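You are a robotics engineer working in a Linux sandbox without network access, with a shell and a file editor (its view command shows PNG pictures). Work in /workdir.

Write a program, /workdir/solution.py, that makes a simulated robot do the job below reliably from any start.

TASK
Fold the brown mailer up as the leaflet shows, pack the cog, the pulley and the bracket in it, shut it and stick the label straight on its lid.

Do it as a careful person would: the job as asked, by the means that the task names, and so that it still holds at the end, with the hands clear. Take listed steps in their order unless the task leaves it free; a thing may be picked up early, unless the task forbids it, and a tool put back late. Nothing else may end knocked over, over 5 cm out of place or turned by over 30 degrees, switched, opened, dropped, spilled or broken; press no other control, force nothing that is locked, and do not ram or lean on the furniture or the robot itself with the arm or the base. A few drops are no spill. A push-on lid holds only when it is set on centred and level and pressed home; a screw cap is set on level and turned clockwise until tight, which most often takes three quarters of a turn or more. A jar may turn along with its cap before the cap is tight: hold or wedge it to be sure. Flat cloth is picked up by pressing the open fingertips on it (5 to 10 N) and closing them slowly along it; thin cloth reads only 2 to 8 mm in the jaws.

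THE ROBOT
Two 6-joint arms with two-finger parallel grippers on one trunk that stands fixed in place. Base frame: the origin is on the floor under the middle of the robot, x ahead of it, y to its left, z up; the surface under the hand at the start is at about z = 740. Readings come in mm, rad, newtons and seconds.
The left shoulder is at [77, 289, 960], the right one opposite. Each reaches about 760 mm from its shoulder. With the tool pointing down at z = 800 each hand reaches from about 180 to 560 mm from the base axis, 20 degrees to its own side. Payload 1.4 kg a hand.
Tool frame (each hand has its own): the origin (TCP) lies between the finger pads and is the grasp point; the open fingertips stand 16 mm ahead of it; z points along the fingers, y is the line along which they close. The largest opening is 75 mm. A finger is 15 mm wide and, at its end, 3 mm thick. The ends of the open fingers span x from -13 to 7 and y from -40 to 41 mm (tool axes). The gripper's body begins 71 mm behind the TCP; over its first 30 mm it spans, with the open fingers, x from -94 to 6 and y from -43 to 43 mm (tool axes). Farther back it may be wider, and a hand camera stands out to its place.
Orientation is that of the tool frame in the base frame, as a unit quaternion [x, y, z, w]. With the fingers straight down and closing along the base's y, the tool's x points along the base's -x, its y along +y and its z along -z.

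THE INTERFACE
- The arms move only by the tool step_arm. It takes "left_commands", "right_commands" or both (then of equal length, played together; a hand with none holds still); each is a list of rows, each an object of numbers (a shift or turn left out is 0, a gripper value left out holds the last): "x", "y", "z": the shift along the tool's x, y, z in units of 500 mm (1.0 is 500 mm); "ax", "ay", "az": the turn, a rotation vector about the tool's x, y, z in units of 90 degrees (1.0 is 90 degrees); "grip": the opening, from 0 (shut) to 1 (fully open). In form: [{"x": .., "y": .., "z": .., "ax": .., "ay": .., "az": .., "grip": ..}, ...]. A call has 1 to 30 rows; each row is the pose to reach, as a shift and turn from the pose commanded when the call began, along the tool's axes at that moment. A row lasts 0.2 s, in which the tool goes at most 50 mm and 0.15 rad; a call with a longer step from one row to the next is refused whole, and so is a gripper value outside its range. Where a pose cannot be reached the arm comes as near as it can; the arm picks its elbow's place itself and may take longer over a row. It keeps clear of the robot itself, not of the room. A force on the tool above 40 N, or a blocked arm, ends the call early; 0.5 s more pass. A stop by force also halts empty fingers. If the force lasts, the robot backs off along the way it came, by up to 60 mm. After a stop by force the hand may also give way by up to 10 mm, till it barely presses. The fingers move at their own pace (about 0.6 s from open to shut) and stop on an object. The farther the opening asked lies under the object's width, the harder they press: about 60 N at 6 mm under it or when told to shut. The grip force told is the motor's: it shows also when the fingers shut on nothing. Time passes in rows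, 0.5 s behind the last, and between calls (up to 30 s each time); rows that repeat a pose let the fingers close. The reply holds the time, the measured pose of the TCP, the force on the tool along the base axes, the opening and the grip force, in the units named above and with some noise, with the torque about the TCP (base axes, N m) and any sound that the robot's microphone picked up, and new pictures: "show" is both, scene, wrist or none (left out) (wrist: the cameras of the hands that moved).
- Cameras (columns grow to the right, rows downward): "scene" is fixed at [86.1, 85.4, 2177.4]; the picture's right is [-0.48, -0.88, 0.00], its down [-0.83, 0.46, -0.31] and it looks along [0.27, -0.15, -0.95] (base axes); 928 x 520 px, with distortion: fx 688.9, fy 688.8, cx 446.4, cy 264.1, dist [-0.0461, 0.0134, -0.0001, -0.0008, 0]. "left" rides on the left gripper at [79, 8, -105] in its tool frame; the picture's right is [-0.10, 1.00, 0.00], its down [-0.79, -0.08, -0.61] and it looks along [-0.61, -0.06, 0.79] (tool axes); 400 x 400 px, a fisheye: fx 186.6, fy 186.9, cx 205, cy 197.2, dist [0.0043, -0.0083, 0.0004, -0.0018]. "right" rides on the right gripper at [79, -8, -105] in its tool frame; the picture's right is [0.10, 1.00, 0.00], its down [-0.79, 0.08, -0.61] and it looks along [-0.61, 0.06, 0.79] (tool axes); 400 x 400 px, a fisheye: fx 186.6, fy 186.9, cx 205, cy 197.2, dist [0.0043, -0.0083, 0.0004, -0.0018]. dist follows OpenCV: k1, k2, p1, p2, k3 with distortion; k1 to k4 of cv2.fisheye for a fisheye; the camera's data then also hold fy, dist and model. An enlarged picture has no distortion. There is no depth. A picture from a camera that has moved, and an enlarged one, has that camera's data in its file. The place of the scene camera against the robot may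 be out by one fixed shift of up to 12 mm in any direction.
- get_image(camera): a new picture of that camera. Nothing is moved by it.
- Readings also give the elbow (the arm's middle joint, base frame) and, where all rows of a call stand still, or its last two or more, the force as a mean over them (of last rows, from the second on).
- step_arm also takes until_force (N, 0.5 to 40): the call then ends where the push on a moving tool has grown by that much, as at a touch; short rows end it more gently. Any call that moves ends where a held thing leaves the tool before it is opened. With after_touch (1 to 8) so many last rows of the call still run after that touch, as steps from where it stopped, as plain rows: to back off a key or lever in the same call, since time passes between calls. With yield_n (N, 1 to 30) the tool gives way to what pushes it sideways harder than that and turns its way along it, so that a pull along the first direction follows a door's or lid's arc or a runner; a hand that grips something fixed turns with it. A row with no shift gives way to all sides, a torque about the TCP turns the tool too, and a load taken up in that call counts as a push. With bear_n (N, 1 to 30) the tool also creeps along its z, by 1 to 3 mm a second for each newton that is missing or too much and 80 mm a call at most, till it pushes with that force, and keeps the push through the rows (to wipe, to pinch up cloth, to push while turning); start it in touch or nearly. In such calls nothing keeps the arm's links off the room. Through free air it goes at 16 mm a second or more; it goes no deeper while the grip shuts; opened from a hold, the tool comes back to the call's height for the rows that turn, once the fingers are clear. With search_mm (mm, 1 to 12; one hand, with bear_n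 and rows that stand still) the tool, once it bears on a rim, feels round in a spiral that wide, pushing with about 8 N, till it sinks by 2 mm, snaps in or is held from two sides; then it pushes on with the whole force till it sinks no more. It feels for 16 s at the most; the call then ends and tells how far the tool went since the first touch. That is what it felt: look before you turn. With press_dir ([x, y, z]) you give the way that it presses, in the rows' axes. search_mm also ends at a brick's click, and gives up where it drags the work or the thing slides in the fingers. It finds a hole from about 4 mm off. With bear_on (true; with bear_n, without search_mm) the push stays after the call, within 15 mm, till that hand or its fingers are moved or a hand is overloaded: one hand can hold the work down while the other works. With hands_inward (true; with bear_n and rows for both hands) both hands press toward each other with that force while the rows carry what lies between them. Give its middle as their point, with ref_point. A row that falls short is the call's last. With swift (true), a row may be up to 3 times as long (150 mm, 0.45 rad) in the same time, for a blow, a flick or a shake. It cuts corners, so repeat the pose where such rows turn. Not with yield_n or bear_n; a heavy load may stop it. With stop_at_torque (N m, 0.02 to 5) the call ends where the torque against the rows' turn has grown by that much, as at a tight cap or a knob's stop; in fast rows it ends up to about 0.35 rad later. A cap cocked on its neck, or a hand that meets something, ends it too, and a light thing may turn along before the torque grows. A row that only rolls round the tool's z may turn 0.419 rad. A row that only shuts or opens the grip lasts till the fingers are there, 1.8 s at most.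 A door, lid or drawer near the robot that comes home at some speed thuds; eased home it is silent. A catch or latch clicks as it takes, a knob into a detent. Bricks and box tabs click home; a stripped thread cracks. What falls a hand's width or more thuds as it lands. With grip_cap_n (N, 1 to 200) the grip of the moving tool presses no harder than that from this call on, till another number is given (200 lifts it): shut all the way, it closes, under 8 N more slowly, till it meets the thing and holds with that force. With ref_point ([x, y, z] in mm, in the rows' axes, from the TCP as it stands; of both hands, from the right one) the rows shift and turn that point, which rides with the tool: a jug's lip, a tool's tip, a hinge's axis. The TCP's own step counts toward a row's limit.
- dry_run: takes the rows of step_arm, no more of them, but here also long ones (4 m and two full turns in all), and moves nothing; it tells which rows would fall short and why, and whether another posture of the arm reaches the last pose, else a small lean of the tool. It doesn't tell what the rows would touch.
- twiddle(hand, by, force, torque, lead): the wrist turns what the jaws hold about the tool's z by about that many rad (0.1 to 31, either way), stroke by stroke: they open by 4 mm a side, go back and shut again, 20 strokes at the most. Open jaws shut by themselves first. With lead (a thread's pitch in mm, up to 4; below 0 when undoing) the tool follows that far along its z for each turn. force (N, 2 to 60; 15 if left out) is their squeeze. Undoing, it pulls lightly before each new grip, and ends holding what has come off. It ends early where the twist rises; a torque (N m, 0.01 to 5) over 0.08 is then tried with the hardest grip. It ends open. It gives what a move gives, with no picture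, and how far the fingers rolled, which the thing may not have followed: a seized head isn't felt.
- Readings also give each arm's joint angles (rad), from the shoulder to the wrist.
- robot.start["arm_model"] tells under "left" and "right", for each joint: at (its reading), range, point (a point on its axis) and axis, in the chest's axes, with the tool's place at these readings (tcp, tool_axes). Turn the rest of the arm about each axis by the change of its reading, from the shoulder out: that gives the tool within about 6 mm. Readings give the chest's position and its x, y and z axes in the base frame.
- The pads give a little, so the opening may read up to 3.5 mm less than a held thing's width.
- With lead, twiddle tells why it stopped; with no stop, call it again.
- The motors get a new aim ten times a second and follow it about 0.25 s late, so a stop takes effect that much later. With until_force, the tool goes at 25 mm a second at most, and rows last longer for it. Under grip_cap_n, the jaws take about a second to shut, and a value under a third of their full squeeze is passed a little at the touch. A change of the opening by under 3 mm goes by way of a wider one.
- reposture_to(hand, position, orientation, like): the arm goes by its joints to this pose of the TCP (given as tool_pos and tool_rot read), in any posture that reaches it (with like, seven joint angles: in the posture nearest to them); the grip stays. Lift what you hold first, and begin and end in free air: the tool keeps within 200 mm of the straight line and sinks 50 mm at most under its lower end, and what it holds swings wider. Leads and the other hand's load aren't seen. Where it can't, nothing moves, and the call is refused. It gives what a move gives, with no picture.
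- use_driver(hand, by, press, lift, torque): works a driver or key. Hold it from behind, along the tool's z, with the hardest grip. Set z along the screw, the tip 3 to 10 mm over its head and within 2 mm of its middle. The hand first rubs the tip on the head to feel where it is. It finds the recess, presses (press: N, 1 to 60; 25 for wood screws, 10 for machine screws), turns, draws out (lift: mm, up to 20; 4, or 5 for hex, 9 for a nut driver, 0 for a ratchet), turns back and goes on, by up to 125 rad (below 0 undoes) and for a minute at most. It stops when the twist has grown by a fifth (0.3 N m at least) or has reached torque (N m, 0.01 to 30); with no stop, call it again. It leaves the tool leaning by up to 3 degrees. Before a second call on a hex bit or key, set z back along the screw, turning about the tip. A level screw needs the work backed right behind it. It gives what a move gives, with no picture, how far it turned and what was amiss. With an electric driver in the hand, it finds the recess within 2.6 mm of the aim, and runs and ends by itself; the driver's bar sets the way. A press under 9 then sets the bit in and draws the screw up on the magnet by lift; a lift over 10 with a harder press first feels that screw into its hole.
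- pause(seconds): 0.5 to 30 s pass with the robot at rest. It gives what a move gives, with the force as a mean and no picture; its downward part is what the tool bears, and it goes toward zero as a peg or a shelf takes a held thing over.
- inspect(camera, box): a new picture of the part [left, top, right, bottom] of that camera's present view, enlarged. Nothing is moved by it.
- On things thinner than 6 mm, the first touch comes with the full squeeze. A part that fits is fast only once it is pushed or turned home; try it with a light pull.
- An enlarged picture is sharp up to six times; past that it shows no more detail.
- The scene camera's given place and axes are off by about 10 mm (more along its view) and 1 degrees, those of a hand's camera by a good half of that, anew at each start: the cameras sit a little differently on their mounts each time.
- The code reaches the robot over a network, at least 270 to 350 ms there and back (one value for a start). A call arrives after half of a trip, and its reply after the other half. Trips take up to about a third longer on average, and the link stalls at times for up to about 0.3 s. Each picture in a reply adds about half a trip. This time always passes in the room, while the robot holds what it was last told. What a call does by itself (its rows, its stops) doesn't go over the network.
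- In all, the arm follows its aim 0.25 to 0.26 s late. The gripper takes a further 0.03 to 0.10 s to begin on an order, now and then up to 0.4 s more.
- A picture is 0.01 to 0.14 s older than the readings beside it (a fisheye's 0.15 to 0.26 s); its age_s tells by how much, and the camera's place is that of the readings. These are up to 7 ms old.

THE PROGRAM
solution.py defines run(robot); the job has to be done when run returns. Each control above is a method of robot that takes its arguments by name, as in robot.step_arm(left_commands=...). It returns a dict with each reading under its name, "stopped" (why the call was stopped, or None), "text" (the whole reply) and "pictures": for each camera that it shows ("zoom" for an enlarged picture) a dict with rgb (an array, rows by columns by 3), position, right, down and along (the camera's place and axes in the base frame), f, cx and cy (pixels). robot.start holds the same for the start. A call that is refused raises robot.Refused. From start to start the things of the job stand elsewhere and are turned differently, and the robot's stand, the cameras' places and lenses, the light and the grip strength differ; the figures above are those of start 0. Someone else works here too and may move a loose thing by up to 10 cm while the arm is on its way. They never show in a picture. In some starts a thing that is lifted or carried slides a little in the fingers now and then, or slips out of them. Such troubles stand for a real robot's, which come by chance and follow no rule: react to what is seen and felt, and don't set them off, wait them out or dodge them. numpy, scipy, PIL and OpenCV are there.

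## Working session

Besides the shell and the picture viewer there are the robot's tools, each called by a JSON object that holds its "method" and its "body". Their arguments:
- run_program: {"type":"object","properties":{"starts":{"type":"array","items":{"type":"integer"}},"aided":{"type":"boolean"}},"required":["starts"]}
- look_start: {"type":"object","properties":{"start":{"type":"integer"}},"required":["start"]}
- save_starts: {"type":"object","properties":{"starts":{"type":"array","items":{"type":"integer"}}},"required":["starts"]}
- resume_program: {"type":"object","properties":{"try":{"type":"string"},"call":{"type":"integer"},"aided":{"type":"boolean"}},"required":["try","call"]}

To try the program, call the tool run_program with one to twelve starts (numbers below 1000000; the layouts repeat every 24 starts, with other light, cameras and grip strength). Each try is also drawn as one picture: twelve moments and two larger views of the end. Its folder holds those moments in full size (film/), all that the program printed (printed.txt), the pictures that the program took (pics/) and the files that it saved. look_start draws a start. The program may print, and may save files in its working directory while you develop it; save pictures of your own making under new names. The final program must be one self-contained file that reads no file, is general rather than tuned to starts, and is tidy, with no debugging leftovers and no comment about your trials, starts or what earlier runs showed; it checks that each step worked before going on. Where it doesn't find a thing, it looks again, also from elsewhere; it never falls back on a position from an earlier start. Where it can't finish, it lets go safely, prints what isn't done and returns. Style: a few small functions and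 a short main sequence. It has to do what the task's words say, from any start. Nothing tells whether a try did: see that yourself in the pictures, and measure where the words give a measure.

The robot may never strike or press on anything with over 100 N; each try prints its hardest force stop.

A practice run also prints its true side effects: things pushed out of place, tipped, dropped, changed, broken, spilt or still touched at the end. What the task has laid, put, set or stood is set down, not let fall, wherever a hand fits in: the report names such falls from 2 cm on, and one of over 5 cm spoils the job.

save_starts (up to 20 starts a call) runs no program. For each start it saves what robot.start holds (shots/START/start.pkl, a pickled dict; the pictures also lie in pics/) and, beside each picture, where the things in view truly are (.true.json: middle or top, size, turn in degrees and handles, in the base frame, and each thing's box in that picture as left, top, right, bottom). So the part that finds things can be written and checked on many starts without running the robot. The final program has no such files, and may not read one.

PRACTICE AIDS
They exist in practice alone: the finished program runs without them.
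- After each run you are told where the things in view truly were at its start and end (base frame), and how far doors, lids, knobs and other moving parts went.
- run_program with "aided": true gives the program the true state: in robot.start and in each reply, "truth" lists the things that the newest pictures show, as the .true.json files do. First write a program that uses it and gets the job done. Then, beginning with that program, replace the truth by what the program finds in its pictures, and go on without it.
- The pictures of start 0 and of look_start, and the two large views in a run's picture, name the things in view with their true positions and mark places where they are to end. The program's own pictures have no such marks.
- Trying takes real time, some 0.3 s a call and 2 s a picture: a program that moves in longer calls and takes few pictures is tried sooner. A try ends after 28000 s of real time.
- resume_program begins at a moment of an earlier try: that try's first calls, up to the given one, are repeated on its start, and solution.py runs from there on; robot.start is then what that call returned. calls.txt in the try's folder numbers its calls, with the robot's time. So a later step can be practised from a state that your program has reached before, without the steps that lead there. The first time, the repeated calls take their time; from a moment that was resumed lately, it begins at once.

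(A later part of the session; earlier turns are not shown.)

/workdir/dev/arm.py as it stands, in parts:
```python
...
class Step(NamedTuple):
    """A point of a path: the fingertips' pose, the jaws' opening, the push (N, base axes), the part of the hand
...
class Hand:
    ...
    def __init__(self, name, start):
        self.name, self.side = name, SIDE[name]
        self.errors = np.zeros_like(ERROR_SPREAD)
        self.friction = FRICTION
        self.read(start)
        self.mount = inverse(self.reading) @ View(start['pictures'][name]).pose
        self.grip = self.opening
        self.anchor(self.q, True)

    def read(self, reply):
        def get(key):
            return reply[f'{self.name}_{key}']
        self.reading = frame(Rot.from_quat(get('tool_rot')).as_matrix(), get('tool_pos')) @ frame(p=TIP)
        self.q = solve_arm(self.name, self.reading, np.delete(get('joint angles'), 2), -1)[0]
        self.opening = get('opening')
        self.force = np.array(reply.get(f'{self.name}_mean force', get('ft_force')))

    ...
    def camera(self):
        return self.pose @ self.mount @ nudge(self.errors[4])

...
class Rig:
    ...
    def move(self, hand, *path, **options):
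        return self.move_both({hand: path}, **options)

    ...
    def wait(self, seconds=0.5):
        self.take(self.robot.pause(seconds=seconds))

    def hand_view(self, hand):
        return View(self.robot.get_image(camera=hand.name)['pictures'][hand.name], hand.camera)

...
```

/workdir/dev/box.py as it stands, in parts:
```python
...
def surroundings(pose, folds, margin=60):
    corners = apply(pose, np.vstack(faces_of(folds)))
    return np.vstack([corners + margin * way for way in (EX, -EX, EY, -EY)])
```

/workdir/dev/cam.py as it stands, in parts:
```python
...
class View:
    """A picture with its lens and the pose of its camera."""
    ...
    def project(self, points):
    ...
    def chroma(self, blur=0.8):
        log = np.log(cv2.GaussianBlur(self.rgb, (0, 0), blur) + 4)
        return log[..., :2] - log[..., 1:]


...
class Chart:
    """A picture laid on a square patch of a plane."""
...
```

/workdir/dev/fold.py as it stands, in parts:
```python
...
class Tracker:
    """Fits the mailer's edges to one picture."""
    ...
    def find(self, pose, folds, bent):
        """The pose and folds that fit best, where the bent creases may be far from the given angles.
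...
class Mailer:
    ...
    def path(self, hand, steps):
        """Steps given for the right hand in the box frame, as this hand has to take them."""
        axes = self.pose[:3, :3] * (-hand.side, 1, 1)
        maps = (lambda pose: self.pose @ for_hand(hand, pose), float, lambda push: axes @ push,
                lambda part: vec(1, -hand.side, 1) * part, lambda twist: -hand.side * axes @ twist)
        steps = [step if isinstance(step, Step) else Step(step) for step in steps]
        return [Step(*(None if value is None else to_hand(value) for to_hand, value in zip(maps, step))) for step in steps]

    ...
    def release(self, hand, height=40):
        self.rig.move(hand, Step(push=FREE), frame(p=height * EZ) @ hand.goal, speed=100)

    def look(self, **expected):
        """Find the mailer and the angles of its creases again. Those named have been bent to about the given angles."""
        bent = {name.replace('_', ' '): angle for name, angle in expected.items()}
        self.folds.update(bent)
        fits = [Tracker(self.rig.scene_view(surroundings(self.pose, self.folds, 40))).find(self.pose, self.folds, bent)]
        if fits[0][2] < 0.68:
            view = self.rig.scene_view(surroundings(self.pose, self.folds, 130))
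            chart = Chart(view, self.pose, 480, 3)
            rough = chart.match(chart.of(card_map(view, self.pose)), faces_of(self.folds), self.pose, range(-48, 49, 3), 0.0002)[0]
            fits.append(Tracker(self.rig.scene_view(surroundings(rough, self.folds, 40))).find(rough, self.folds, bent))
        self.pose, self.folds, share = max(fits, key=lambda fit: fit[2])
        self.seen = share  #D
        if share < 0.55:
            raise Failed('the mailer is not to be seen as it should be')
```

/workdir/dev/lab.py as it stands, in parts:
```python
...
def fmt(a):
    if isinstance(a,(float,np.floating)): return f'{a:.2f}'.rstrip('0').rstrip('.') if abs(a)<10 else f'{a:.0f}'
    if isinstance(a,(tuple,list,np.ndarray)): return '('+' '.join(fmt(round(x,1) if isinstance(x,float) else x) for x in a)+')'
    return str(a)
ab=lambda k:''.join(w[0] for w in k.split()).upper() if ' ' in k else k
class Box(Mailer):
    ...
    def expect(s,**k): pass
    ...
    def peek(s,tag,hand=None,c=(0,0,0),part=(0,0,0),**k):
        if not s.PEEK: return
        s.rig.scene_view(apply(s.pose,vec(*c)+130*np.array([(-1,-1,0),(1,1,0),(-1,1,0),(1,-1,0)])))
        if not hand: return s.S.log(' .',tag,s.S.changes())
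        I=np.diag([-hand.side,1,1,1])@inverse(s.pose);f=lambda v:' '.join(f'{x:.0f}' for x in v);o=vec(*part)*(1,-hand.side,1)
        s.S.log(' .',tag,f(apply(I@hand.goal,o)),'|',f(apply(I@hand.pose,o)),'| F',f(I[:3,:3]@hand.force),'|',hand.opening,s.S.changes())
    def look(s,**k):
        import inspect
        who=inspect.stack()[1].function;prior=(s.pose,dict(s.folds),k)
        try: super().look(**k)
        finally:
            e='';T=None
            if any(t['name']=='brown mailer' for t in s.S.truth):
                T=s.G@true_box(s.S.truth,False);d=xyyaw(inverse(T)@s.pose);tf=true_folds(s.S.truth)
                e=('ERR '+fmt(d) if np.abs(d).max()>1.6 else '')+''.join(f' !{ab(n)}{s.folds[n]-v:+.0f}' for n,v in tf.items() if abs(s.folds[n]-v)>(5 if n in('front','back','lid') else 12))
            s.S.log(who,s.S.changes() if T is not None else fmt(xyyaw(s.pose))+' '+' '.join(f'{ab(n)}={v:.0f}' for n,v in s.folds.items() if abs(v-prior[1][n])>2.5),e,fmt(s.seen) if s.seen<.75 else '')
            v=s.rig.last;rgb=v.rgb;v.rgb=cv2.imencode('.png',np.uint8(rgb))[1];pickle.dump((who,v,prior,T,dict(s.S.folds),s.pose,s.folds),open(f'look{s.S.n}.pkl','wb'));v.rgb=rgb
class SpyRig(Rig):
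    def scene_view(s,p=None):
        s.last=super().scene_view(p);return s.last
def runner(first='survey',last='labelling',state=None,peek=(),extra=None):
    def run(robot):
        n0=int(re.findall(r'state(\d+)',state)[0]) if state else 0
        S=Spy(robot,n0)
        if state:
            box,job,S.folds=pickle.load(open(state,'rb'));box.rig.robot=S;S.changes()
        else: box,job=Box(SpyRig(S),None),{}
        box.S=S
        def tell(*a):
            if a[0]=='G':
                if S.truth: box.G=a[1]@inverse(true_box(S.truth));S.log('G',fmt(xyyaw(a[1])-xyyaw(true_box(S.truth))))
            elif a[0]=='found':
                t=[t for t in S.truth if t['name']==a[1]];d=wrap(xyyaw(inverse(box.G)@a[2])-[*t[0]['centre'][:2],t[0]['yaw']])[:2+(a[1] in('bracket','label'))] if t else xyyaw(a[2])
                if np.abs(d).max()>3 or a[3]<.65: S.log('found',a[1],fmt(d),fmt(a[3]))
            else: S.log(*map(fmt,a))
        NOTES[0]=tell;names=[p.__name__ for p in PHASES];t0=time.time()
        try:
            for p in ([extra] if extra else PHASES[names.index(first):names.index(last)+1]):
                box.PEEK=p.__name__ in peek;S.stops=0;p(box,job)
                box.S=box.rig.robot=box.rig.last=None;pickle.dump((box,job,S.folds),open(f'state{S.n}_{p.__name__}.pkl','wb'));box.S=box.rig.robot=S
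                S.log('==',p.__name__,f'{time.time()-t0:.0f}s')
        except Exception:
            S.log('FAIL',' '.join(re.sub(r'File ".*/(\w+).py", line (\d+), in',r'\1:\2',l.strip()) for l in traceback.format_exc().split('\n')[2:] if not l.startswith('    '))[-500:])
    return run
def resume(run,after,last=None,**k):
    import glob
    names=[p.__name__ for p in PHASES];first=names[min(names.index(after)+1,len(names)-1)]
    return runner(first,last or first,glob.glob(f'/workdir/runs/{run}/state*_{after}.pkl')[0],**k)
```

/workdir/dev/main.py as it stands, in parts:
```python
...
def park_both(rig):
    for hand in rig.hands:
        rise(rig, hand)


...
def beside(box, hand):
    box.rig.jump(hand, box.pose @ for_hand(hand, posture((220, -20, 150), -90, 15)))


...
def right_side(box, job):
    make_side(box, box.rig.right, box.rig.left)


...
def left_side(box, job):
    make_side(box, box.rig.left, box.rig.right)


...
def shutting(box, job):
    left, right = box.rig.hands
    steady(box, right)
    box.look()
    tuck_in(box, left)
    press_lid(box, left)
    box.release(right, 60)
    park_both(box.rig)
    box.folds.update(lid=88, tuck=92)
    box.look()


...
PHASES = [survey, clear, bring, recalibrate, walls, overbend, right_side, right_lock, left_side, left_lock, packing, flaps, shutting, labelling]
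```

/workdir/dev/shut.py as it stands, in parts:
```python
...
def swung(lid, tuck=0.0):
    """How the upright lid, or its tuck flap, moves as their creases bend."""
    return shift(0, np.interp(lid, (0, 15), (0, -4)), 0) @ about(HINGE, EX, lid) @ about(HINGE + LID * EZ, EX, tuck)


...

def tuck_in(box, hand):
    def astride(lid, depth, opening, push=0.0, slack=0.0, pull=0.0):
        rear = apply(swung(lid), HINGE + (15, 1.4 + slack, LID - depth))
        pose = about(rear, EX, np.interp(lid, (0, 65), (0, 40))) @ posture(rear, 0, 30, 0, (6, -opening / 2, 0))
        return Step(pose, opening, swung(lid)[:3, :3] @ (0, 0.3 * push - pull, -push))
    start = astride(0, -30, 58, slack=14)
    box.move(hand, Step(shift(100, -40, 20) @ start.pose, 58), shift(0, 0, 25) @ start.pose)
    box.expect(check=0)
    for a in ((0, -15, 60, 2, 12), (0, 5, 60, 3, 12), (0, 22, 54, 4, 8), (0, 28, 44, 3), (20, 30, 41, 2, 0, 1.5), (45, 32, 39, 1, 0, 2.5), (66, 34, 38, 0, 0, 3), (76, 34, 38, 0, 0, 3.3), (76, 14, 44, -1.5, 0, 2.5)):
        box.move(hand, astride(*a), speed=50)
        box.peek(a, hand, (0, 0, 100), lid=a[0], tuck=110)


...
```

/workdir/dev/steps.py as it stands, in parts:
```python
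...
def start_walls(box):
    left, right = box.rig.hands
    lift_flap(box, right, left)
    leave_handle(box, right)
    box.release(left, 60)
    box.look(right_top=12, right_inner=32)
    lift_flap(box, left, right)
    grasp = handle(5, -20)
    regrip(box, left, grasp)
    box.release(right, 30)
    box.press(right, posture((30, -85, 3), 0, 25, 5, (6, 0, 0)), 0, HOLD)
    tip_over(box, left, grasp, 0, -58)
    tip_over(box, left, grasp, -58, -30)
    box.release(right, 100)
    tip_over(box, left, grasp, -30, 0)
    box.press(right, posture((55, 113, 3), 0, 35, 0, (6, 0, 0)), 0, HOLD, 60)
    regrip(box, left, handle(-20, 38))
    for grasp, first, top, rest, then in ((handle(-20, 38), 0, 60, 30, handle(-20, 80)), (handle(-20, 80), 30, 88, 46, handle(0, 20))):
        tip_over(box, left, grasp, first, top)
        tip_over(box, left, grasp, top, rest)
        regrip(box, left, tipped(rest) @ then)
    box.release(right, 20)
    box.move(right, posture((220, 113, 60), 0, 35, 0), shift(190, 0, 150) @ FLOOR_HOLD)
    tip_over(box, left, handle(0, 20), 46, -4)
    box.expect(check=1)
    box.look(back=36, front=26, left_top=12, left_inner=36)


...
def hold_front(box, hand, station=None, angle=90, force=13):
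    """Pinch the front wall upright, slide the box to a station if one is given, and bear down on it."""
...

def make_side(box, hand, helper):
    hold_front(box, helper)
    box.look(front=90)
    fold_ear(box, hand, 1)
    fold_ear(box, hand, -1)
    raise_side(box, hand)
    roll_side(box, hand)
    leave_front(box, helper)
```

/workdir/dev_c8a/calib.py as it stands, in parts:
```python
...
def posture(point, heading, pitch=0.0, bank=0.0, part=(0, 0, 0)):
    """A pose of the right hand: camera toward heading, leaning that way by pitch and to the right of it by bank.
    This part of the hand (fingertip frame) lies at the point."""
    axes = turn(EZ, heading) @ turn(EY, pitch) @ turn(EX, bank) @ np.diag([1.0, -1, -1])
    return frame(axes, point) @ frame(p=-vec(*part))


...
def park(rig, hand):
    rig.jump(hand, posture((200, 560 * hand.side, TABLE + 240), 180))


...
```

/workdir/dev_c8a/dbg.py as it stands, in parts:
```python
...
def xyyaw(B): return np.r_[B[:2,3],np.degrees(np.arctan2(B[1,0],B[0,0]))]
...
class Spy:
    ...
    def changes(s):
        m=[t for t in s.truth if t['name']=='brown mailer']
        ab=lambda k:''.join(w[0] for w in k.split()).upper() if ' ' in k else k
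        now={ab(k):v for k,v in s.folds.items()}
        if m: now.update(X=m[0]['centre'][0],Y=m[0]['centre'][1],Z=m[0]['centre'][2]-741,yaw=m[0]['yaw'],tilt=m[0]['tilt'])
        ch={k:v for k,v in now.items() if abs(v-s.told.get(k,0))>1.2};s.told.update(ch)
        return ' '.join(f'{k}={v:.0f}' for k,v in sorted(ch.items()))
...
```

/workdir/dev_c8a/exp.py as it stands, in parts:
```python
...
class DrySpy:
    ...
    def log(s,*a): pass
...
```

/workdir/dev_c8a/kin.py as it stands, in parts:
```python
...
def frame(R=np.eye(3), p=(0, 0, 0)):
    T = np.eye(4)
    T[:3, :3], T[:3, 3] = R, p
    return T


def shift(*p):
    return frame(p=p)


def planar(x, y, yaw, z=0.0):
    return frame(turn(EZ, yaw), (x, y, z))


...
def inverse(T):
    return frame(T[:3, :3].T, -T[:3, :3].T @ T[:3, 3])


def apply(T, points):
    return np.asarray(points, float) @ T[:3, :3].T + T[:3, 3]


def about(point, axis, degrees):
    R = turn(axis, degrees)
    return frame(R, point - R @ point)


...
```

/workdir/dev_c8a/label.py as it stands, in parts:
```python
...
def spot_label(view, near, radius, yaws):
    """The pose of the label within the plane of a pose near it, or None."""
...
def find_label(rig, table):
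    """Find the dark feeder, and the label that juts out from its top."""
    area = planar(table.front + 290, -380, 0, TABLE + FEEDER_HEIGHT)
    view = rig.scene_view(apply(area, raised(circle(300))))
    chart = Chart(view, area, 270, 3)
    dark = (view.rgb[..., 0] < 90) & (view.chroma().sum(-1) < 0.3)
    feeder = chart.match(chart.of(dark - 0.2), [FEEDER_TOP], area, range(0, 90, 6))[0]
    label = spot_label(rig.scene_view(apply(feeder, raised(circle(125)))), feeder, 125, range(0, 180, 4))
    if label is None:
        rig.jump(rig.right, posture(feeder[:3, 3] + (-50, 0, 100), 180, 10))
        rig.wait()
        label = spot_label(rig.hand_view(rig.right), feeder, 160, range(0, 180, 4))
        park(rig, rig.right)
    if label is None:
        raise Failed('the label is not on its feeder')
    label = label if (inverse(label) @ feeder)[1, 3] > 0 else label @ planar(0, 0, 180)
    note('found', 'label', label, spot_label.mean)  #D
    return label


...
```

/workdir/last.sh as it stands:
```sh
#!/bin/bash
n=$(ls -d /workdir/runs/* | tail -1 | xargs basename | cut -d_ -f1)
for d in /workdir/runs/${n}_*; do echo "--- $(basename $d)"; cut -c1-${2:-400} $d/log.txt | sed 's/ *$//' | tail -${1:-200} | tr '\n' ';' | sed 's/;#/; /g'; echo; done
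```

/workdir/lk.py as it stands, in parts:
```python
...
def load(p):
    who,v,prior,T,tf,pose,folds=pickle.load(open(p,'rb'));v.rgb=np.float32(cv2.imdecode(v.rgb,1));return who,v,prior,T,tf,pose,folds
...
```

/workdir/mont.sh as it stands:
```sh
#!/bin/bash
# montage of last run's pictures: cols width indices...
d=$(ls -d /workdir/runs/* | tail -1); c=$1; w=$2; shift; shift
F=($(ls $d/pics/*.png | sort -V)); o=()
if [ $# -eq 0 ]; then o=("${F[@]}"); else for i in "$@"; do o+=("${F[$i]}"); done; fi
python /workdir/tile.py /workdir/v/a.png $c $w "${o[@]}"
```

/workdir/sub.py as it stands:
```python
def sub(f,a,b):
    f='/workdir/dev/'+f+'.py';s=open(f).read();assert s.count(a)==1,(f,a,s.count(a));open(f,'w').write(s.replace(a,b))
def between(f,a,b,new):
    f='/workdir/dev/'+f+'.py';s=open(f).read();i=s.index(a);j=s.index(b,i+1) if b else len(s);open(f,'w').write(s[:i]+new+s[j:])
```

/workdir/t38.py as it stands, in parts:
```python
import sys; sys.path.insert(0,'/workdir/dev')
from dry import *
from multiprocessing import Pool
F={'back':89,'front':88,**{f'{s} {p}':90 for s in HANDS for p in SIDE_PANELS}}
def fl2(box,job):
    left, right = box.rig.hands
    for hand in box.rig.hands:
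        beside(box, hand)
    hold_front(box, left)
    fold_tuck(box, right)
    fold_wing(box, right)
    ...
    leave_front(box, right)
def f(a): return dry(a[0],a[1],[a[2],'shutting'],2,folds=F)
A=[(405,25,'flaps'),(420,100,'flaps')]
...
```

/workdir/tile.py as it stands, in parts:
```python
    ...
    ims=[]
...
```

View /workdir/v/a.png

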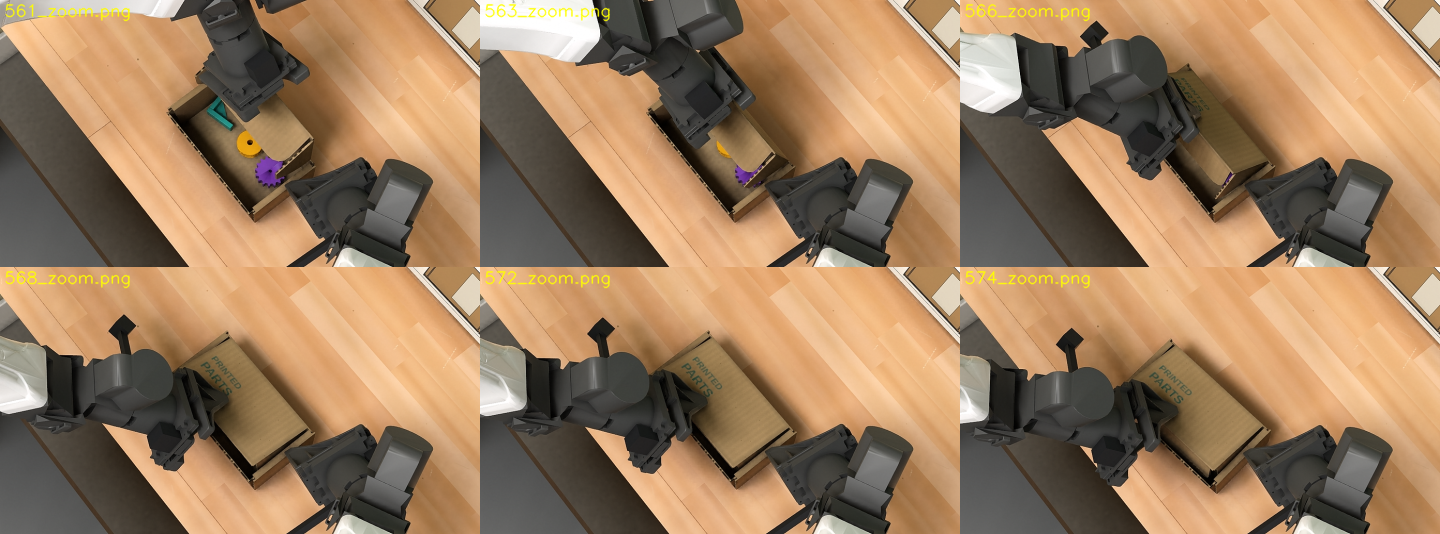

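```bash
cd /workdir; python - <<'E'
from sub import *
between('shut','def tuck_in',None,'''def astride(lid, depth, opening, tilt, push=0.0, pull=0.0, slack=0.0):
    """The rear finger on the lid, this deep below its end, and the other before the tuck flap. The hand pushes toward the
    hinge and pulls round it."""
    rear = apply(swung(lid), HINGE + (15 if tilt > 20 or lid < 70 else 25, 1.4 + slack, LID - depth))
    pose = about(rear, EX, tilt) @ posture(rear, 0, 30, 0, (6, -opening / 2, 0))
    return Step(pose, opening, swung(lid)[:3, :3] @ (0, 0.3 * push - pull, -push))


def tuck_in(box, hand):
    """Squeeze the tuck flap under the lid and swing both down till the flap is behind the front wall."""
    start = astride(0, -30, 58, 0, slack=14)
    box.move(hand, Step(shift(100, -40, 20) @ start.pose, 58), shift(0, 0, 25) @ start.pose)
    box.expect(check=0)
    box.move(hand, astride(0, -15, 60, 0, 2, 0, 12), astride(0, 5, 60, 0, 3, 0, 12), astride(0, 22, 54, 0, 4, 0, 8),
             astride(0, 28, 44, 0, 3), speed=50)
    box.peek('squeezed', hand, (0, 0, 100), tuck=110)
    box.move(hand, astride(20, 30, 41, 12, 2, 1.5), astride(45, 32, 39, 28, 1, 2.5), astride(66, 34, 38, 40, 0, 3), speed=50)
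    box.peek('swung', hand, (0, 0, 100), lid=66)
    box.move(hand, astride(76, 34, 38, 28, 0, 3.3), speed=50)
    box.peek('in', hand, (0, 0, 100), lid=76)


def press_lid(box, hand):
    """Lift the front finger over the front wall, press the lid home and draw the wall up to it."""
    box.move(hand, astride(78, 32, 40, 4, 0, 3.3), astride(80, 20, 50, 4, 0, 3), speed=50)
    box.peek('over', hand, (0, 0, 100))
    box.move(hand, astride(88, 20, 50, 20, 0, 3), astride(88, 20, 16, 20, 0, 3), Step(), Step(), speed=40)
    box.peek('drawn', hand, (0, 0, 100))
    box.move(hand, astride(88, 20, 50, 20, 0, 3), astride(90, 20, 50, 20, 0, 5), speed=40)
    box.peek('pressed', hand, (0, 0, 100))
    box.move(hand, astride(88, 20, 50, 20), shift(0, 0, 50) @ astride(88, 20, 50, 20).pose, speed=40)
    box.move(hand, posture((200, 0, 200), -45, 20))
''')
between('arm','    def hand_view',None,'''    def hand_view(self, hand, points=None):
        """A picture from a hand's camera, enlarged to these points if any are given."""
        hand.lens.pose = hand.reading @ hand.mount
        return self.view(hand.name, hand.lens, hand.camera @ inverse(hand.lens.pose), points)

    def scene_view(self, points=None):
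        return self.view('scene', self.scene, self.scene_error, points)

    def view(self, camera, whole, error, points):
        if points is None:
            view = View(self.robot.get_image(camera=camera)['pictures'][camera])
        else:
            pixels, size = whole.project(apply(inverse(error), points)), vec(*whole.rgb.shape[1::-1])
            low = np.clip(pixels.min(0), 0, size - 30)
            box = [int(v) for v in (*low, *np.clip(pixels.max(0), low + 30, size))]
            view = View(self.robot.inspect(camera=camera, box=box)['pictures']['zoom'])
        view.pose = error @ view.pose
        return view
''')
sub('arm',"""        self.mount = inverse(self.reading) @ View(start['pictures'][name]).pose
""","""        self.lens = View(start['pictures'][name])
        self.mount = inverse(self.reading) @ self.lens.pose
""")
sub('lab',"box.rig.robot=S;S.changes()\n","""box.rig.robot=S;S.changes()
            for h in box.rig.hands:
                if not hasattr(h,'lens'): h.lens=View(S.get_image(camera=h.name)['pictures'][h.name])
""")
sub('lab',"""    def scene_view(s,p=None):
        s.last=super().scene_view(p);return s.last""","""    def view(s,*a):
        s.last=super().view(*a);return s.last""")
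E
cat > solution.py <<'E'
import sys; sys.path.insert(0,'/workdir/dev')
from lab import *
def side(box,hand,pose,**k):
    box.move(hand,Step(pose,OPEN));box.rig.wait()
    v=box.rig.hand_view(hand,surroundings(box.pose,box.folds,25))
    bent={n.replace('_',' '):a for n,a in k.items()}
    p,f,s=Tracker(v).find(box.pose,{**box.folds,**bent},bent)
    box.S.log('side',fmt(xyyaw(inverse(box.pose)@p)),fmt(s),' '.join(f'{ab(n)}={f[n]:.0f}/{box.S.folds[n]:.0f}' for n in ['front','back','lid','tuck','left wing','right wing']))
    rgb=v.rgb;v.rgb=cv2.imencode('.png',np.uint8(rgb))[1];pickle.dump(('side',v,(box.pose,dict(box.folds),k),box.pose,dict(box.S.folds),p,f),open(f'look{box.S.n}.pkl','wb'));v.rgb=rgb
def x(box,job):
    l,r=box.rig.hands
    side(box,r,posture((170,-60,130),-30,10),right_wing=90,tuck=60)
    side(box,l,posture((150,-80,130),-45,20),left_wing=90,tuck=60)
    shutting(box,job)
    beside(box,r)
    side(box,r,posture((170,-60,80),-30,20),lid=88)
    park(box.rig,r)
PHASES[12]=x;x.__name__='shutting'
run=resume('086_start3','flaps',last='labelling',peek=('flaps','shutting'))
E
python t38.py
```

```text
pinch 0.0
pinch 0.0
pinch 0.0
pinch 0.0
(405, 25) fold_tuck:34 margin 0.03
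(420, 100) 
```

{"method": "resume_program", "body": {"try": "086_start3", "call": 486, "aided": true}}

```text
start 3: the program ran to its end; ended at 1006 s after 49 calls; force stops 0; side effects: none; picture: runs/087_start3/film.png
truly, at the start (base frame, mm): brown mailer middle [515.0, 59.0, 741.0], turned 132.0 degrees; cog middle [479.0, 294.0, 748.0], turned 91.0 degrees; brown mailer inside top [512.0, 56.0, 743.0], turned 132.0 degrees; pulley middle [322.0, 489.0, 748.0], turned 100.0 degrees; bracket middle [592.0, 302.0, 748.0], turned 154.0 degrees; label middle [358.0, -309.0, 815.0], turned -75.0 degrees; brown mailer right lid wing middle [318.0, 24.0, 741.0], turned to 0.0 degrees (shut 90.0, open 0.0); brown mailer tuck flap middle [330.0, -109.0, 741.0], turned to -0.0 degrees (shut 90.0, open 0.0); brown mailer lid middle [390.0, -55.0, 741.0], turned to -0.0 degrees (shut 90.0, open 0.0); brown mailer right inner wall middle [380.0, 208.0, 741.0], turned to -0.0 degrees (shut 90.0, open 0.0); brown mailer right back ear middle [377.0, 86.0, 741.0], turned to 0.0 degrees (shut 90.0, open 0.0); brown mailer right wall top middle [404.0, 181.0, 741.0], turned to -0.0 degrees (shut 90.0, open 0.0); brown mailer back wall middle [452.0, 1.0, 741.0], turned to -0.0 degrees (shut 90.0, open 0.0); brown mailer right outer wall middle [429.0, 153.0, 741.0], turned to -0.0 degrees (shut 90.0, open 0.0); brown mailer left lid wing middle [462.0, -134.0, 741.0], turned to 0.0 degrees (shut 90.0, open 0.0); brown mailer right front ear middle [501.0, 199.0, 741.0], turned to -0.0 degrees (shut 90.0, open 0.0)
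truly, at the end (base frame, mm): brown mailer middle [404.0, 104.0, 741.0], turned -87.0 degrees; cog middle [416.0, 50.0, 751.0], turned 85.0 degrees; label middle [358.0, -309.0, 815.0], turned -75.0 degrees; rubber stamp middle [860.0, -490.0, 779.0], turned -100.0 degrees; label feeder middle [399.0, -298.0, 777.0], turned -75.0 degrees; insulating tape middle [860.0, -980.0, 749.0], turned -90.0 degrees
truly, parts that move: brown mailer right lid wing turns from 90 (shut) to 0 (open) degrees: 0 at the start, -1.1 to 166.3 on the way, 89.6 at the end; brown mailer tuck flap turns from 90 (shut) to 0 (open) degrees: -0 at the start, -0 to 127.1 on the way, 88.3 at the end; brown mailer lid turns from 90 (shut) to 0 (open) degrees: -0 at the start, -2.7 to 91.6 on the way, 91.3 at the end; brown mailer right inner wall turns from 90 (shut) to 0 (open) degrees: -0 at the start, -0 to 96.8 on the way, 96.8 at the end; brown mailer right back ear turns from 90 (shut) to 0 (open) degrees: 0 at the start, 0 to 89.5 on the way, 89.5 at the end; brown mailer right wall top turns from 90 (shut) to 0 (open) degrees: -0 at the start, -0 to 84.5 on the way, 82.6 at the end; brown mailer back wall turns from 90 (shut) to 0 (open) degrees: -0 at the start, -0 to 91.1 on the way, 91.1 at the end; brown mailer right outer wall turns from 90 (shut) to 0 (open) degrees: -0 at the start, -0 to 89.9 on the way, 89.6 at the end
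```

```bash
cd /workdir; ./last.sh
```

```text
--- 087_start3
#491 side (-3.4 -2.2 -0.1) 0.89 front=86/85 back=89/89 lid=-1/-0 tuck=36/54 LW=88/90 RW=89/90; 494 side (-0.2 0.4 -0.2) 0.77 front=85/85 back=88/89 lid=-0/-0 tuck=60/54 LW=92/90 RW=93/90; 497 shutting; 500  . squeezed 10 34 144 | 11 32 141 | F -0 2 3 | 44.6 lid=4 tuck=127; 501 STOP row 11 (left hand): the held thing left the tool; 503  . swung 10 -26 88 | 11 -32 82 | F -0 1 -0 | 38.5 lid=70 tuck=112; 504 STOP row 3 (left hand): the held thing left the tool; 506  . in 10 -31 80 | 12 -34 78 | F -0 1 3 | 38.0 X=406 lid=77 tuck=98 yaw=-88; 508  . over 20 -53 86 | 20 -51 83 | F -0 2 0 | 49.7 front=84 lid=80 tuck=96; 510  . drawn 20 -38 74 | 23 -48 66 | F -0 -1 1 | 15.8 X=404 front=89 lid=92 tuck=88; 512  . pressed 20 -54 65 | 26 -60 60 | F 2 -1 9 | 50.4; 522 shutting Y=104 back=91; 526 side (-1.8 -2.7 0.2) 0.82 front=89/89 back=92/91 lid=90/91 tuck=92/88 LW=91/90 RW=92/90; 527 == shutting 96s; 533 found label (-104 -14 175) 0.6; 533 label way 55 45 -90 -2.93; 535 FAIL main:131 labelling label:111 stick_label label:60 take_label arm:169 move arm:174 move_both arm:124 plan arm.Failed: the right arm cannot reach [ 643. -649.  841.] [-0.31  1.36  0.45  0.34  2.49  0.06];
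```

```bash
cd /workdir; ls runs/087_start3/pics/*.png | sort -V | xargs -n1 basename | tr '\n' ' '; ./mont.sh 3 480 2 -5 -4 -3 -2 -1
```

```text
551_zoom.png 552_left.png 553_right.png 556_zoom.png 559_zoom.png 562_zoom.png 565_zoom.png 568_zoom.png 571_zoom.png 573_zoom.png 575_zoom.png 577_zoom.png 588_zoom.png 592_zoom.png 594_zoom.png 595_zoom.png 598_right.png 
```

View /workdir/v/a.png

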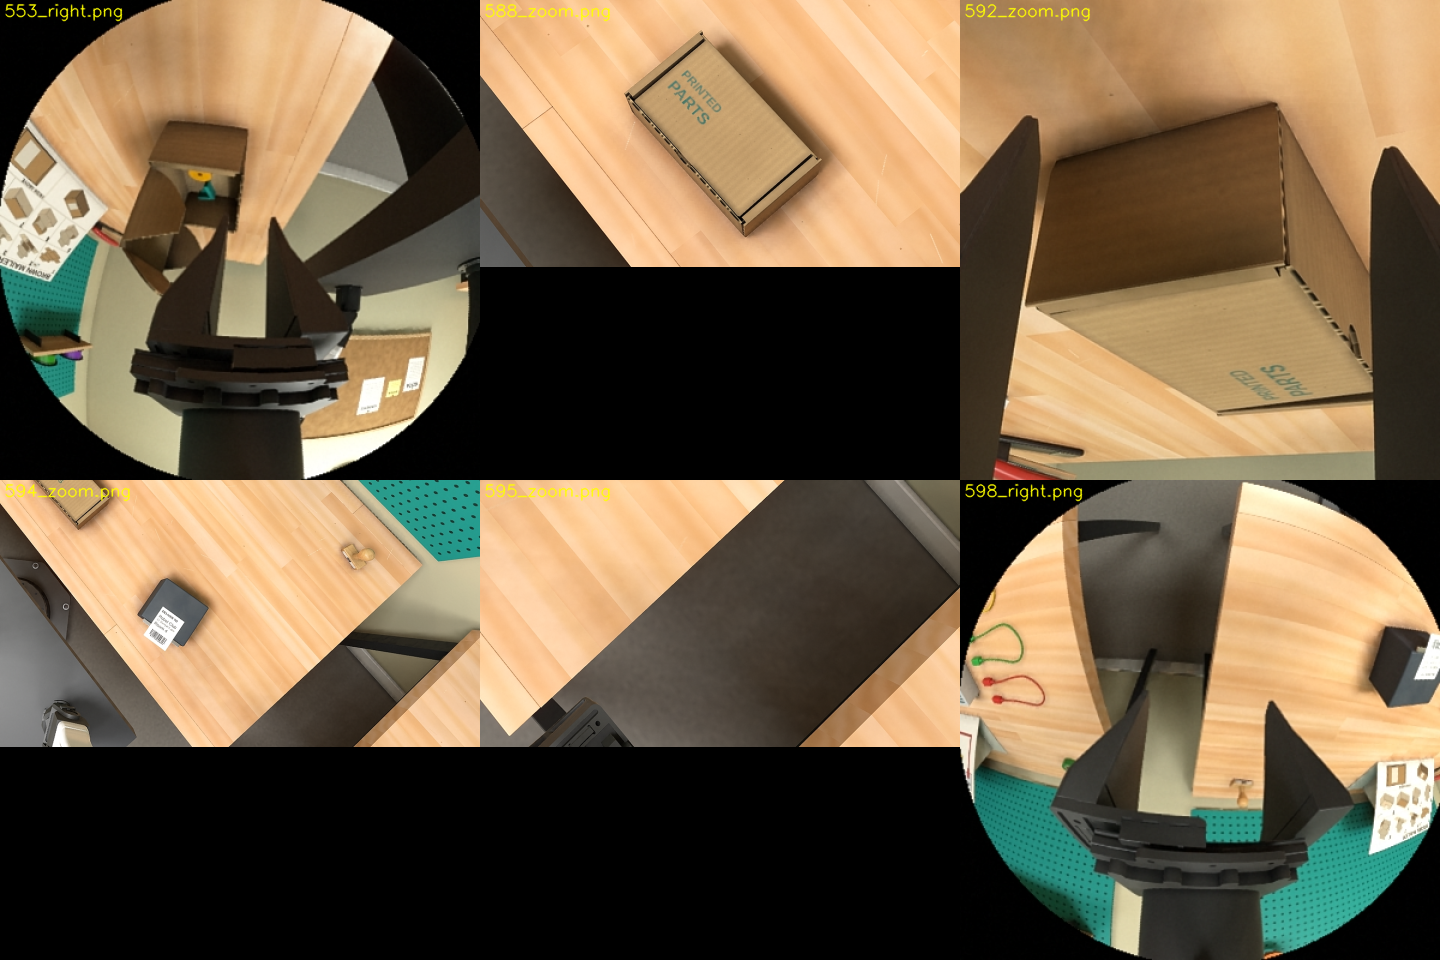

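```bash
cd /workdir; python - <<'E'
from sub import *
between('label','def find_label','    label = spot_label(rig.scene_view(apply(feeder','''def spot_feeder(view, area):
    """The place in this area that is most like a dark block with the table's wood all round it."""
    chart, warmth, light = Chart(view, area, 380, 4), view.chroma().sum(-1), view.rgb[..., 0]
    dark, wood = chart.of((light < 100) & (warmth < 0.3)), chart.of((light > 110) & (warmth > 0.3))
    score = cv2.blur(0.5 * dark - wood, (27, 27)) + 1.5 * cv2.blur(wood, (55, 55))
    return frame(p=chart.points.reshape(-1, 3)[score.argmax()])


def find_label(rig, table):
    """Find the feeder, and the label that juts out from its top."""
    area = planar(table.front + 230, -380, 0, TABLE + FEEDER_HEIGHT)
    feeder = spot_feeder(rig.scene_view(), area)
''')
E
cat > t39.py <<'E'
import sys; sys.path.insert(0,'/workdir/dev')
from lab import *
import glob
FR={**dict.fromkeys((1,5,7,20,22),187),**dict.fromkeys((6,12,15,16,21),287),9:337,10:337}
o=[]
for n in sorted(int(p.split('/')[-1]) for p in glob.glob('/workdir/shots/*')):
    st=pickle.load(open(f'shots/{n}/start.pkl','rb'));tr=[]
    for f in glob.glob(f'shots/{n}/pics/*.true.json'):
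        j=json.load(open(f));tr+=j if isinstance(j,list) else j.get('things',j.get('truth',[]))
    v=View(st['pictures']['scene']);f=spot_feeder(v,planar(FR.get(n%24,237)+230,-380,0,815))
    t=[t for t in tr if t['name']=='label feeder']
    o.append(f'{n}:{fmt(t[0]["centre"][:2]) if t else None}{fmt(np.round(f[:2,3]-(t[0]["centre"][:2] if t else 0)))}')
print(' '.join(o))
E
python t39.py
```

```text
0:None(495 -468) 1:None(385 -152) 2:None(531 -368) 3:None(395 -304) 4:None(607 -488) 5:None(505 -320) 6:None(577 -272) 7:None(581 -396) 8:None(439 -384) 9:None(599 -300) 10:None(563 -432) 11:None(607 -416) 12:None(677 -268) 13:None(467 -412) 14:None(503 -400) 15:None(597 -288) 16:None(625 -296) 17:None(599 -268) 18:None(447 -432) 19:None(371 -216) 20:(383 -438)(2 22) 21:None(613 -376) 22:None(573 -276) 23:None(443 -464)
```

```bash
cd /workdir; sed -i "s/t\['name'\]=='label feeder'/t['name']=='label'/" t39.py; python - <<'E'
s=open('/workdir/t39.py').read()
s=s[:s.index("    o.append")]+'''    if t: t=t[0];L=planar(*t['centre'][:2],t['yaw'],815);o.append(f'{n}:{fmt(t["centre"][:2])}{t["yaw"]:.0f}{fmt(np.round((inverse(L)@f)[:2,3]))}')
    else: o.append(f'{n}:none')
print(' '.join(o))
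'''
open('/workdir/t39.py','w').write(s)
E
python t39.py
```

```text
0:(429 -450)-106(-1 68) 1:(519 -320)-55(-214 -13) 2:(474 -330)-98(30 62) 3:(358 -309)-75(5 37) 4:(571 -465)-121(1 43) 5:(478 -354)-72(-24 36) 6:(558 -283)-103(-15 16) 7:(523 -407)-90(-11 58) 8:(378 -393)-95(-14 60) 9:(557 -295)-97(-0 42) 10:(551 -453)-78(-18 16) 11:(568 -432)-66(1 42) 12:(650 -249)-82(23 24) 13:(438 -410)-90(2 29) 14:(510 -414)-96(-13 -8) 15:(543 -345)-90(-57 54) 16:(567 -311)-91(-16 58) 17:(559 -288)-113(-34 29) 18:(412 -425)-112(-7 35) 19:(417 -362)-83(-151 -28) 20:(344 -419)-116(-21 36) 21:(545 -365)-92(9 68) 22:(538 -260)-90(16 35) 23:(369 -443)-100(8 77)
```

```bash
cd /workdir; sed -i 's/raised(circle(125)))), feeder, 125,/raised(circle(145)))), feeder, 145,/' dev/label.py; cat > solution.py <<'E'
import sys; sys.path.insert(0,'/workdir/dev')
from lab import *
run=resume('087_start3','shutting',last='labelling',peek=('flaps','shutting'))
E
```

```text
(no output)
```

{"method": "resume_program", "body": {"try": "087_start3", "call": 527, "aided": true}}

```text
start 3: the program ran to its end; ended at 1085 s after 41 calls; force stops 0; side effects: none; picture: runs/088_start3/film.png
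truly, at the start (base frame, mm): brown mailer middle [515.0, 59.0, 741.0], turned 132.0 degrees; cog middle [479.0, 294.0, 748.0], turned 91.0 degrees; brown mailer inside top [512.0, 56.0, 743.0], turned 132.0 degrees; pulley middle [322.0, 489.0, 748.0], turned 100.0 degrees; bracket middle [592.0, 302.0, 748.0], turned 154.0 degrees; label middle [358.0, -309.0, 815.0], turned -75.0 degrees; brown mailer right lid wing middle [318.0, 24.0, 741.0], turned to 0.0 degrees (shut 90.0, open 0.0); brown mailer tuck flap middle [330.0, -109.0, 741.0], turned to -0.0 degrees (shut 90.0, open 0.0); brown mailer lid middle [390.0, -55.0, 741.0], turned to -0.0 degrees (shut 90.0, open 0.0); brown mailer right inner wall middle [380.0, 208.0, 741.0], turned to -0.0 degrees (shut 90.0, open 0.0); brown mailer right back ear middle [377.0, 86.0, 741.0], turned to 0.0 degrees (shut 90.0, open 0.0); brown mailer right wall top middle [404.0, 181.0, 741.0], turned to -0.0 degrees (shut 90.0, open 0.0); brown mailer back wall middle [452.0, 1.0, 741.0], turned to -0.0 degrees (shut 90.0, open 0.0); brown mailer right outer wall middle [429.0, 153.0, 741.0], turned to -0.0 degrees (shut 90.0, open 0.0); brown mailer left lid wing middle [462.0, -134.0, 741.0], turned to 0.0 degrees (shut 90.0, open 0.0); brown mailer right front ear middle [501.0, 199.0, 741.0], turned to -0.0 degrees (shut 90.0, open 0.0)
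truly, at the end (base frame, mm): brown mailer middle [403.0, 104.0, 741.0], turned -87.0 degrees; cog middle [416.0, 51.0, 751.0], turned 85.0 degrees; label middle [404.0, 82.0, 809.0], turned -89.0 degrees; label feeder middle [399.0, -298.0, 777.0], turned -75.0 degrees
truly, parts that move: brown mailer right lid wing turns from 90 (shut) to 0 (open) degrees: 0 at the start, 0 to 89.6 on the way, 89.5 at the end; brown mailer tuck flap turns from 90 (shut) to 0 (open) degrees: -0 at the start, -0 to 127.1 on the way, 88.1 at the end; brown mailer lid turns from 90 (shut) to 0 (open) degrees: -0 at the start, -0.5 to 91.6 on the way, 91.5 at the end; brown mailer right inner wall turns from 90 (shut) to 0 (open) degrees: -0 at the start, -0 to 96.8 on the way, 96.8 at the end; brown mailer right back ear turns from 90 (shut) to 0 (open) degrees: 0 at the start, 0 to 89.5 on the way, 89.5 at the end; brown mailer right wall top turns from 90 (shut) to 0 (open) degrees: -0 at the start, -0 to 83.1 on the way, 82.5 at the end; brown mailer back wall turns from 90 (shut) to 0 (open) degrees: -0 at the start, -0 to 91.1 on the way, 91.1 at the end; brown mailer right outer wall turns from 90 (shut) to 0 (open) degrees: -0 at the start, -0 to 89.9 on the way, 89.6 at the end
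```

```bash
cd /workdir; ./last.sh; ./mont.sh 3 480 1 2 3 4 -2 -1
```

```text
--- 088_start3
#529 label way 35 45 90 0.15; 533 close look ((1.6 -1.6) 1) 0.99; 538 in hand ((4 1.6) 0.5) 0.83; 539 lay_label; 550 stick_label; 568 labelling; 568 == labelling 113s;
```

View /workdir/v/a.png

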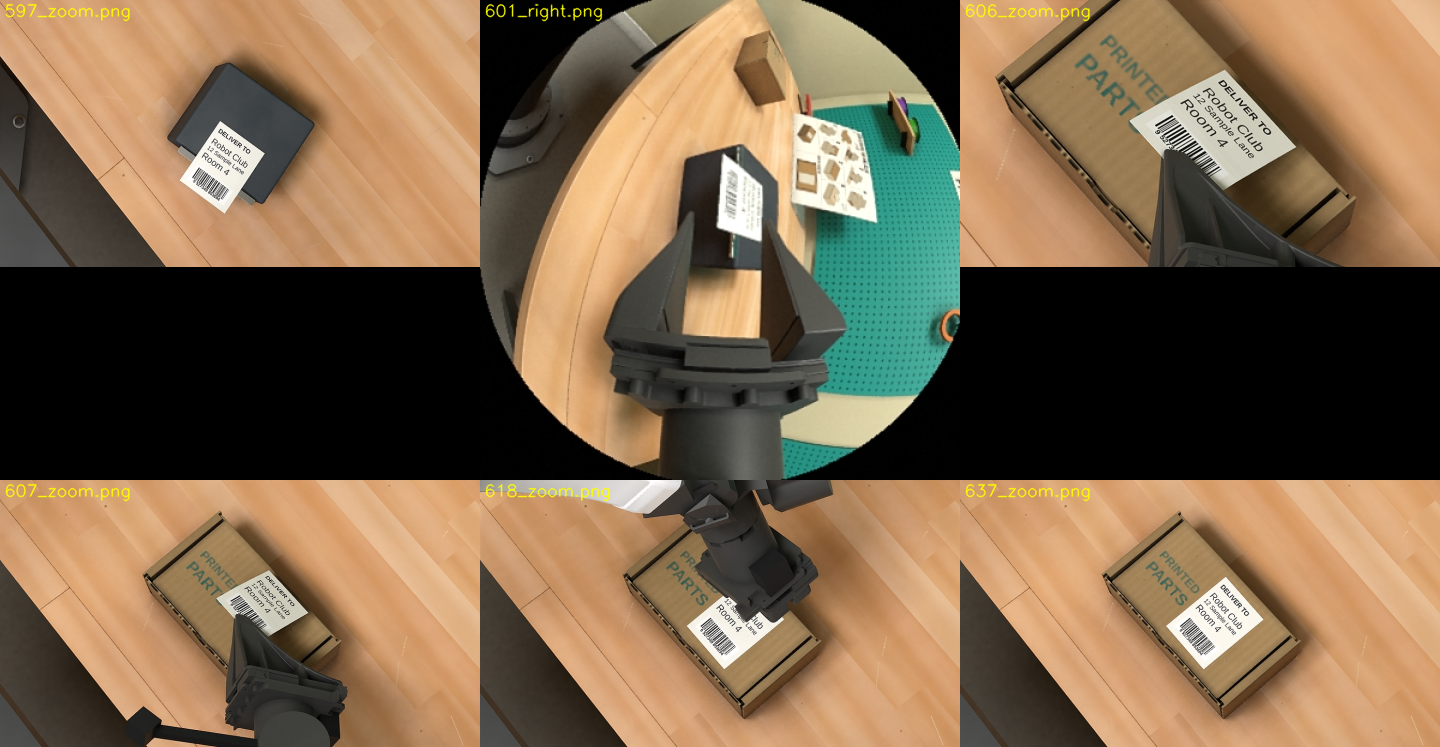

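```bash
cd /workdir; ls runs/088_start3/film | tail -4; ls v | head -40; python - <<'E'
import cv2
a=cv2.imread('/workdir/runs/088_start3/pics/601_right.png')[85:205,245:345]
cv2.imwrite('/workdir/v/a.png',cv2.rotate(cv2.resize(a,None,fx=6,fy=6,interpolation=cv2.INTER_CUBIC),cv2.ROTATE_90_COUNTERCLOCKWISE))
E
```

```text
08_1049s.png
09_1049s.png
10_1085s.png
11_1085s.png
a.jpg
a.png
all0.jpg
all1.jpg
b.jpg
blank_raw.png
d.png
leaflet.png
t.png
tables.png
```

View /workdir/v/a.png

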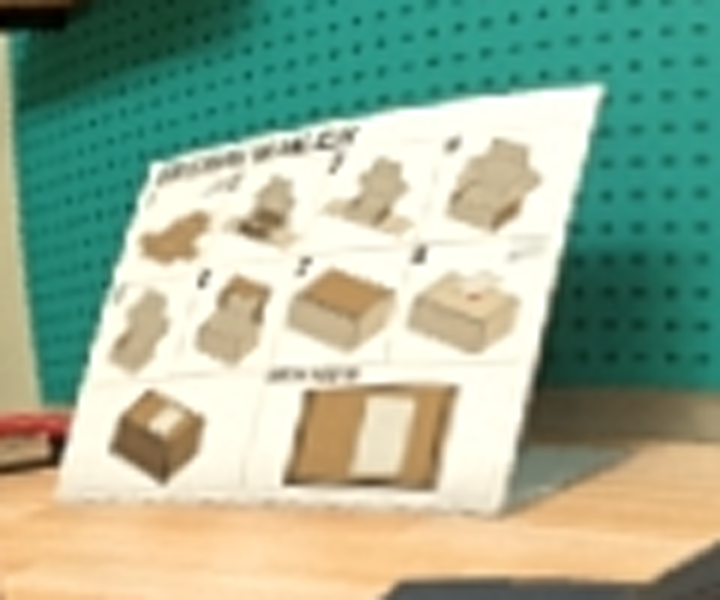

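```bash
cd /workdir; python - <<'E'
from sub import *
sub('steps','''def make_side(box, hand, helper):
    hold_front(box, helper)''','''def make_side(box, hand, helper, station):
    hold_front(box, helper, station)''')
sub('main',"make_side(box, box.rig.right, box.rig.left)","make_side(box, box.rig.right, box.rig.left, job['table'].upright)")
sub('main',"make_side(box, box.rig.left, box.rig.right)","make_side(box, box.rig.left, box.rig.right, job['table'].upright)")
sub('main','''    box.release(right, 60)
    park_both(box.rig)
    box.folds.update(lid=88, tuck=92)
    box.look()
''','''    box.release(right, 30)
    box.move(right, Step(posture((170, -60, 90), -30, 20), OPEN), Step(), Step())
    box.folds.update(tuck=90)
    box.look(right, lid=90)
    park_both(box.rig)
    box.look()
''')
sub('fold','''    def look(self, **expected):
        """Find the mailer and the angles of its creases again. Those named have been bent to about the given angles."""''','''    def look(self, hand=None, **expected):
        """Find the mailer and the angles of its creases again, from above or with a hand's camera.
        The creases named have been bent to about the given angles."""''')
sub('fold','''        fits = [Tracker(self.rig.scene_view(surroundings(self.pose, self.folds, 40))).find(self.pose, self.folds, bent)]''','''        near = surroundings(self.pose, self.folds, 40)
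        fits = [Tracker(self.rig.hand_view(hand, near) if hand else self.rig.scene_view(near)).find(self.pose, self.folds, bent)]''')
sub('lab',"def look(s,**k):","def look(s,*a,**k):")
sub('lab',"super().look(**k)","super().look(*a,**k)")
sub('lab',"                S.log('==',p.__name__,f'{time.time()-t0:.0f}s')","                S.log('==',p.__name__)")
E
cat > solution.py <<'E'
import sys; sys.path.insert(0,'/workdir/dev')
from lab import *
run=runner()
E
cat > sm.sh <<'E'
#!/bin/bash
# summary of runs from number $1: last $2 lines of each log
for d in /workdir/runs/*; do n=$(basename $d); if [ $((10#${n%%_*})) -ge $1 ]; then echo -n "--- $n: "; cut -c1-${3:-260} $d/log.txt | sed 's/ *$//' | tail -${2:-3} | tr '\n' ';' | sed 's/;#/; /g'; echo; fi; done
E
cat > lg.sh <<'E'
#!/bin/bash
# log of run $1 from call $2 to $3
awk -v a=${2:-0} -v b=${3:-9999} '{n=substr($1,2)+0; if(n>=a&&n<=b) print}' /workdir/runs/$1*/log.txt | cut -c1-300 | sed 's/ *$//' | tr '\n' ';' | sed 's/;#/; /g'; echo
E
chmod +x sm.sh lg.sh; df -h /workdir | tail -1
```

```text
/dev/vda        252G  4.1G   78G   5% /
```

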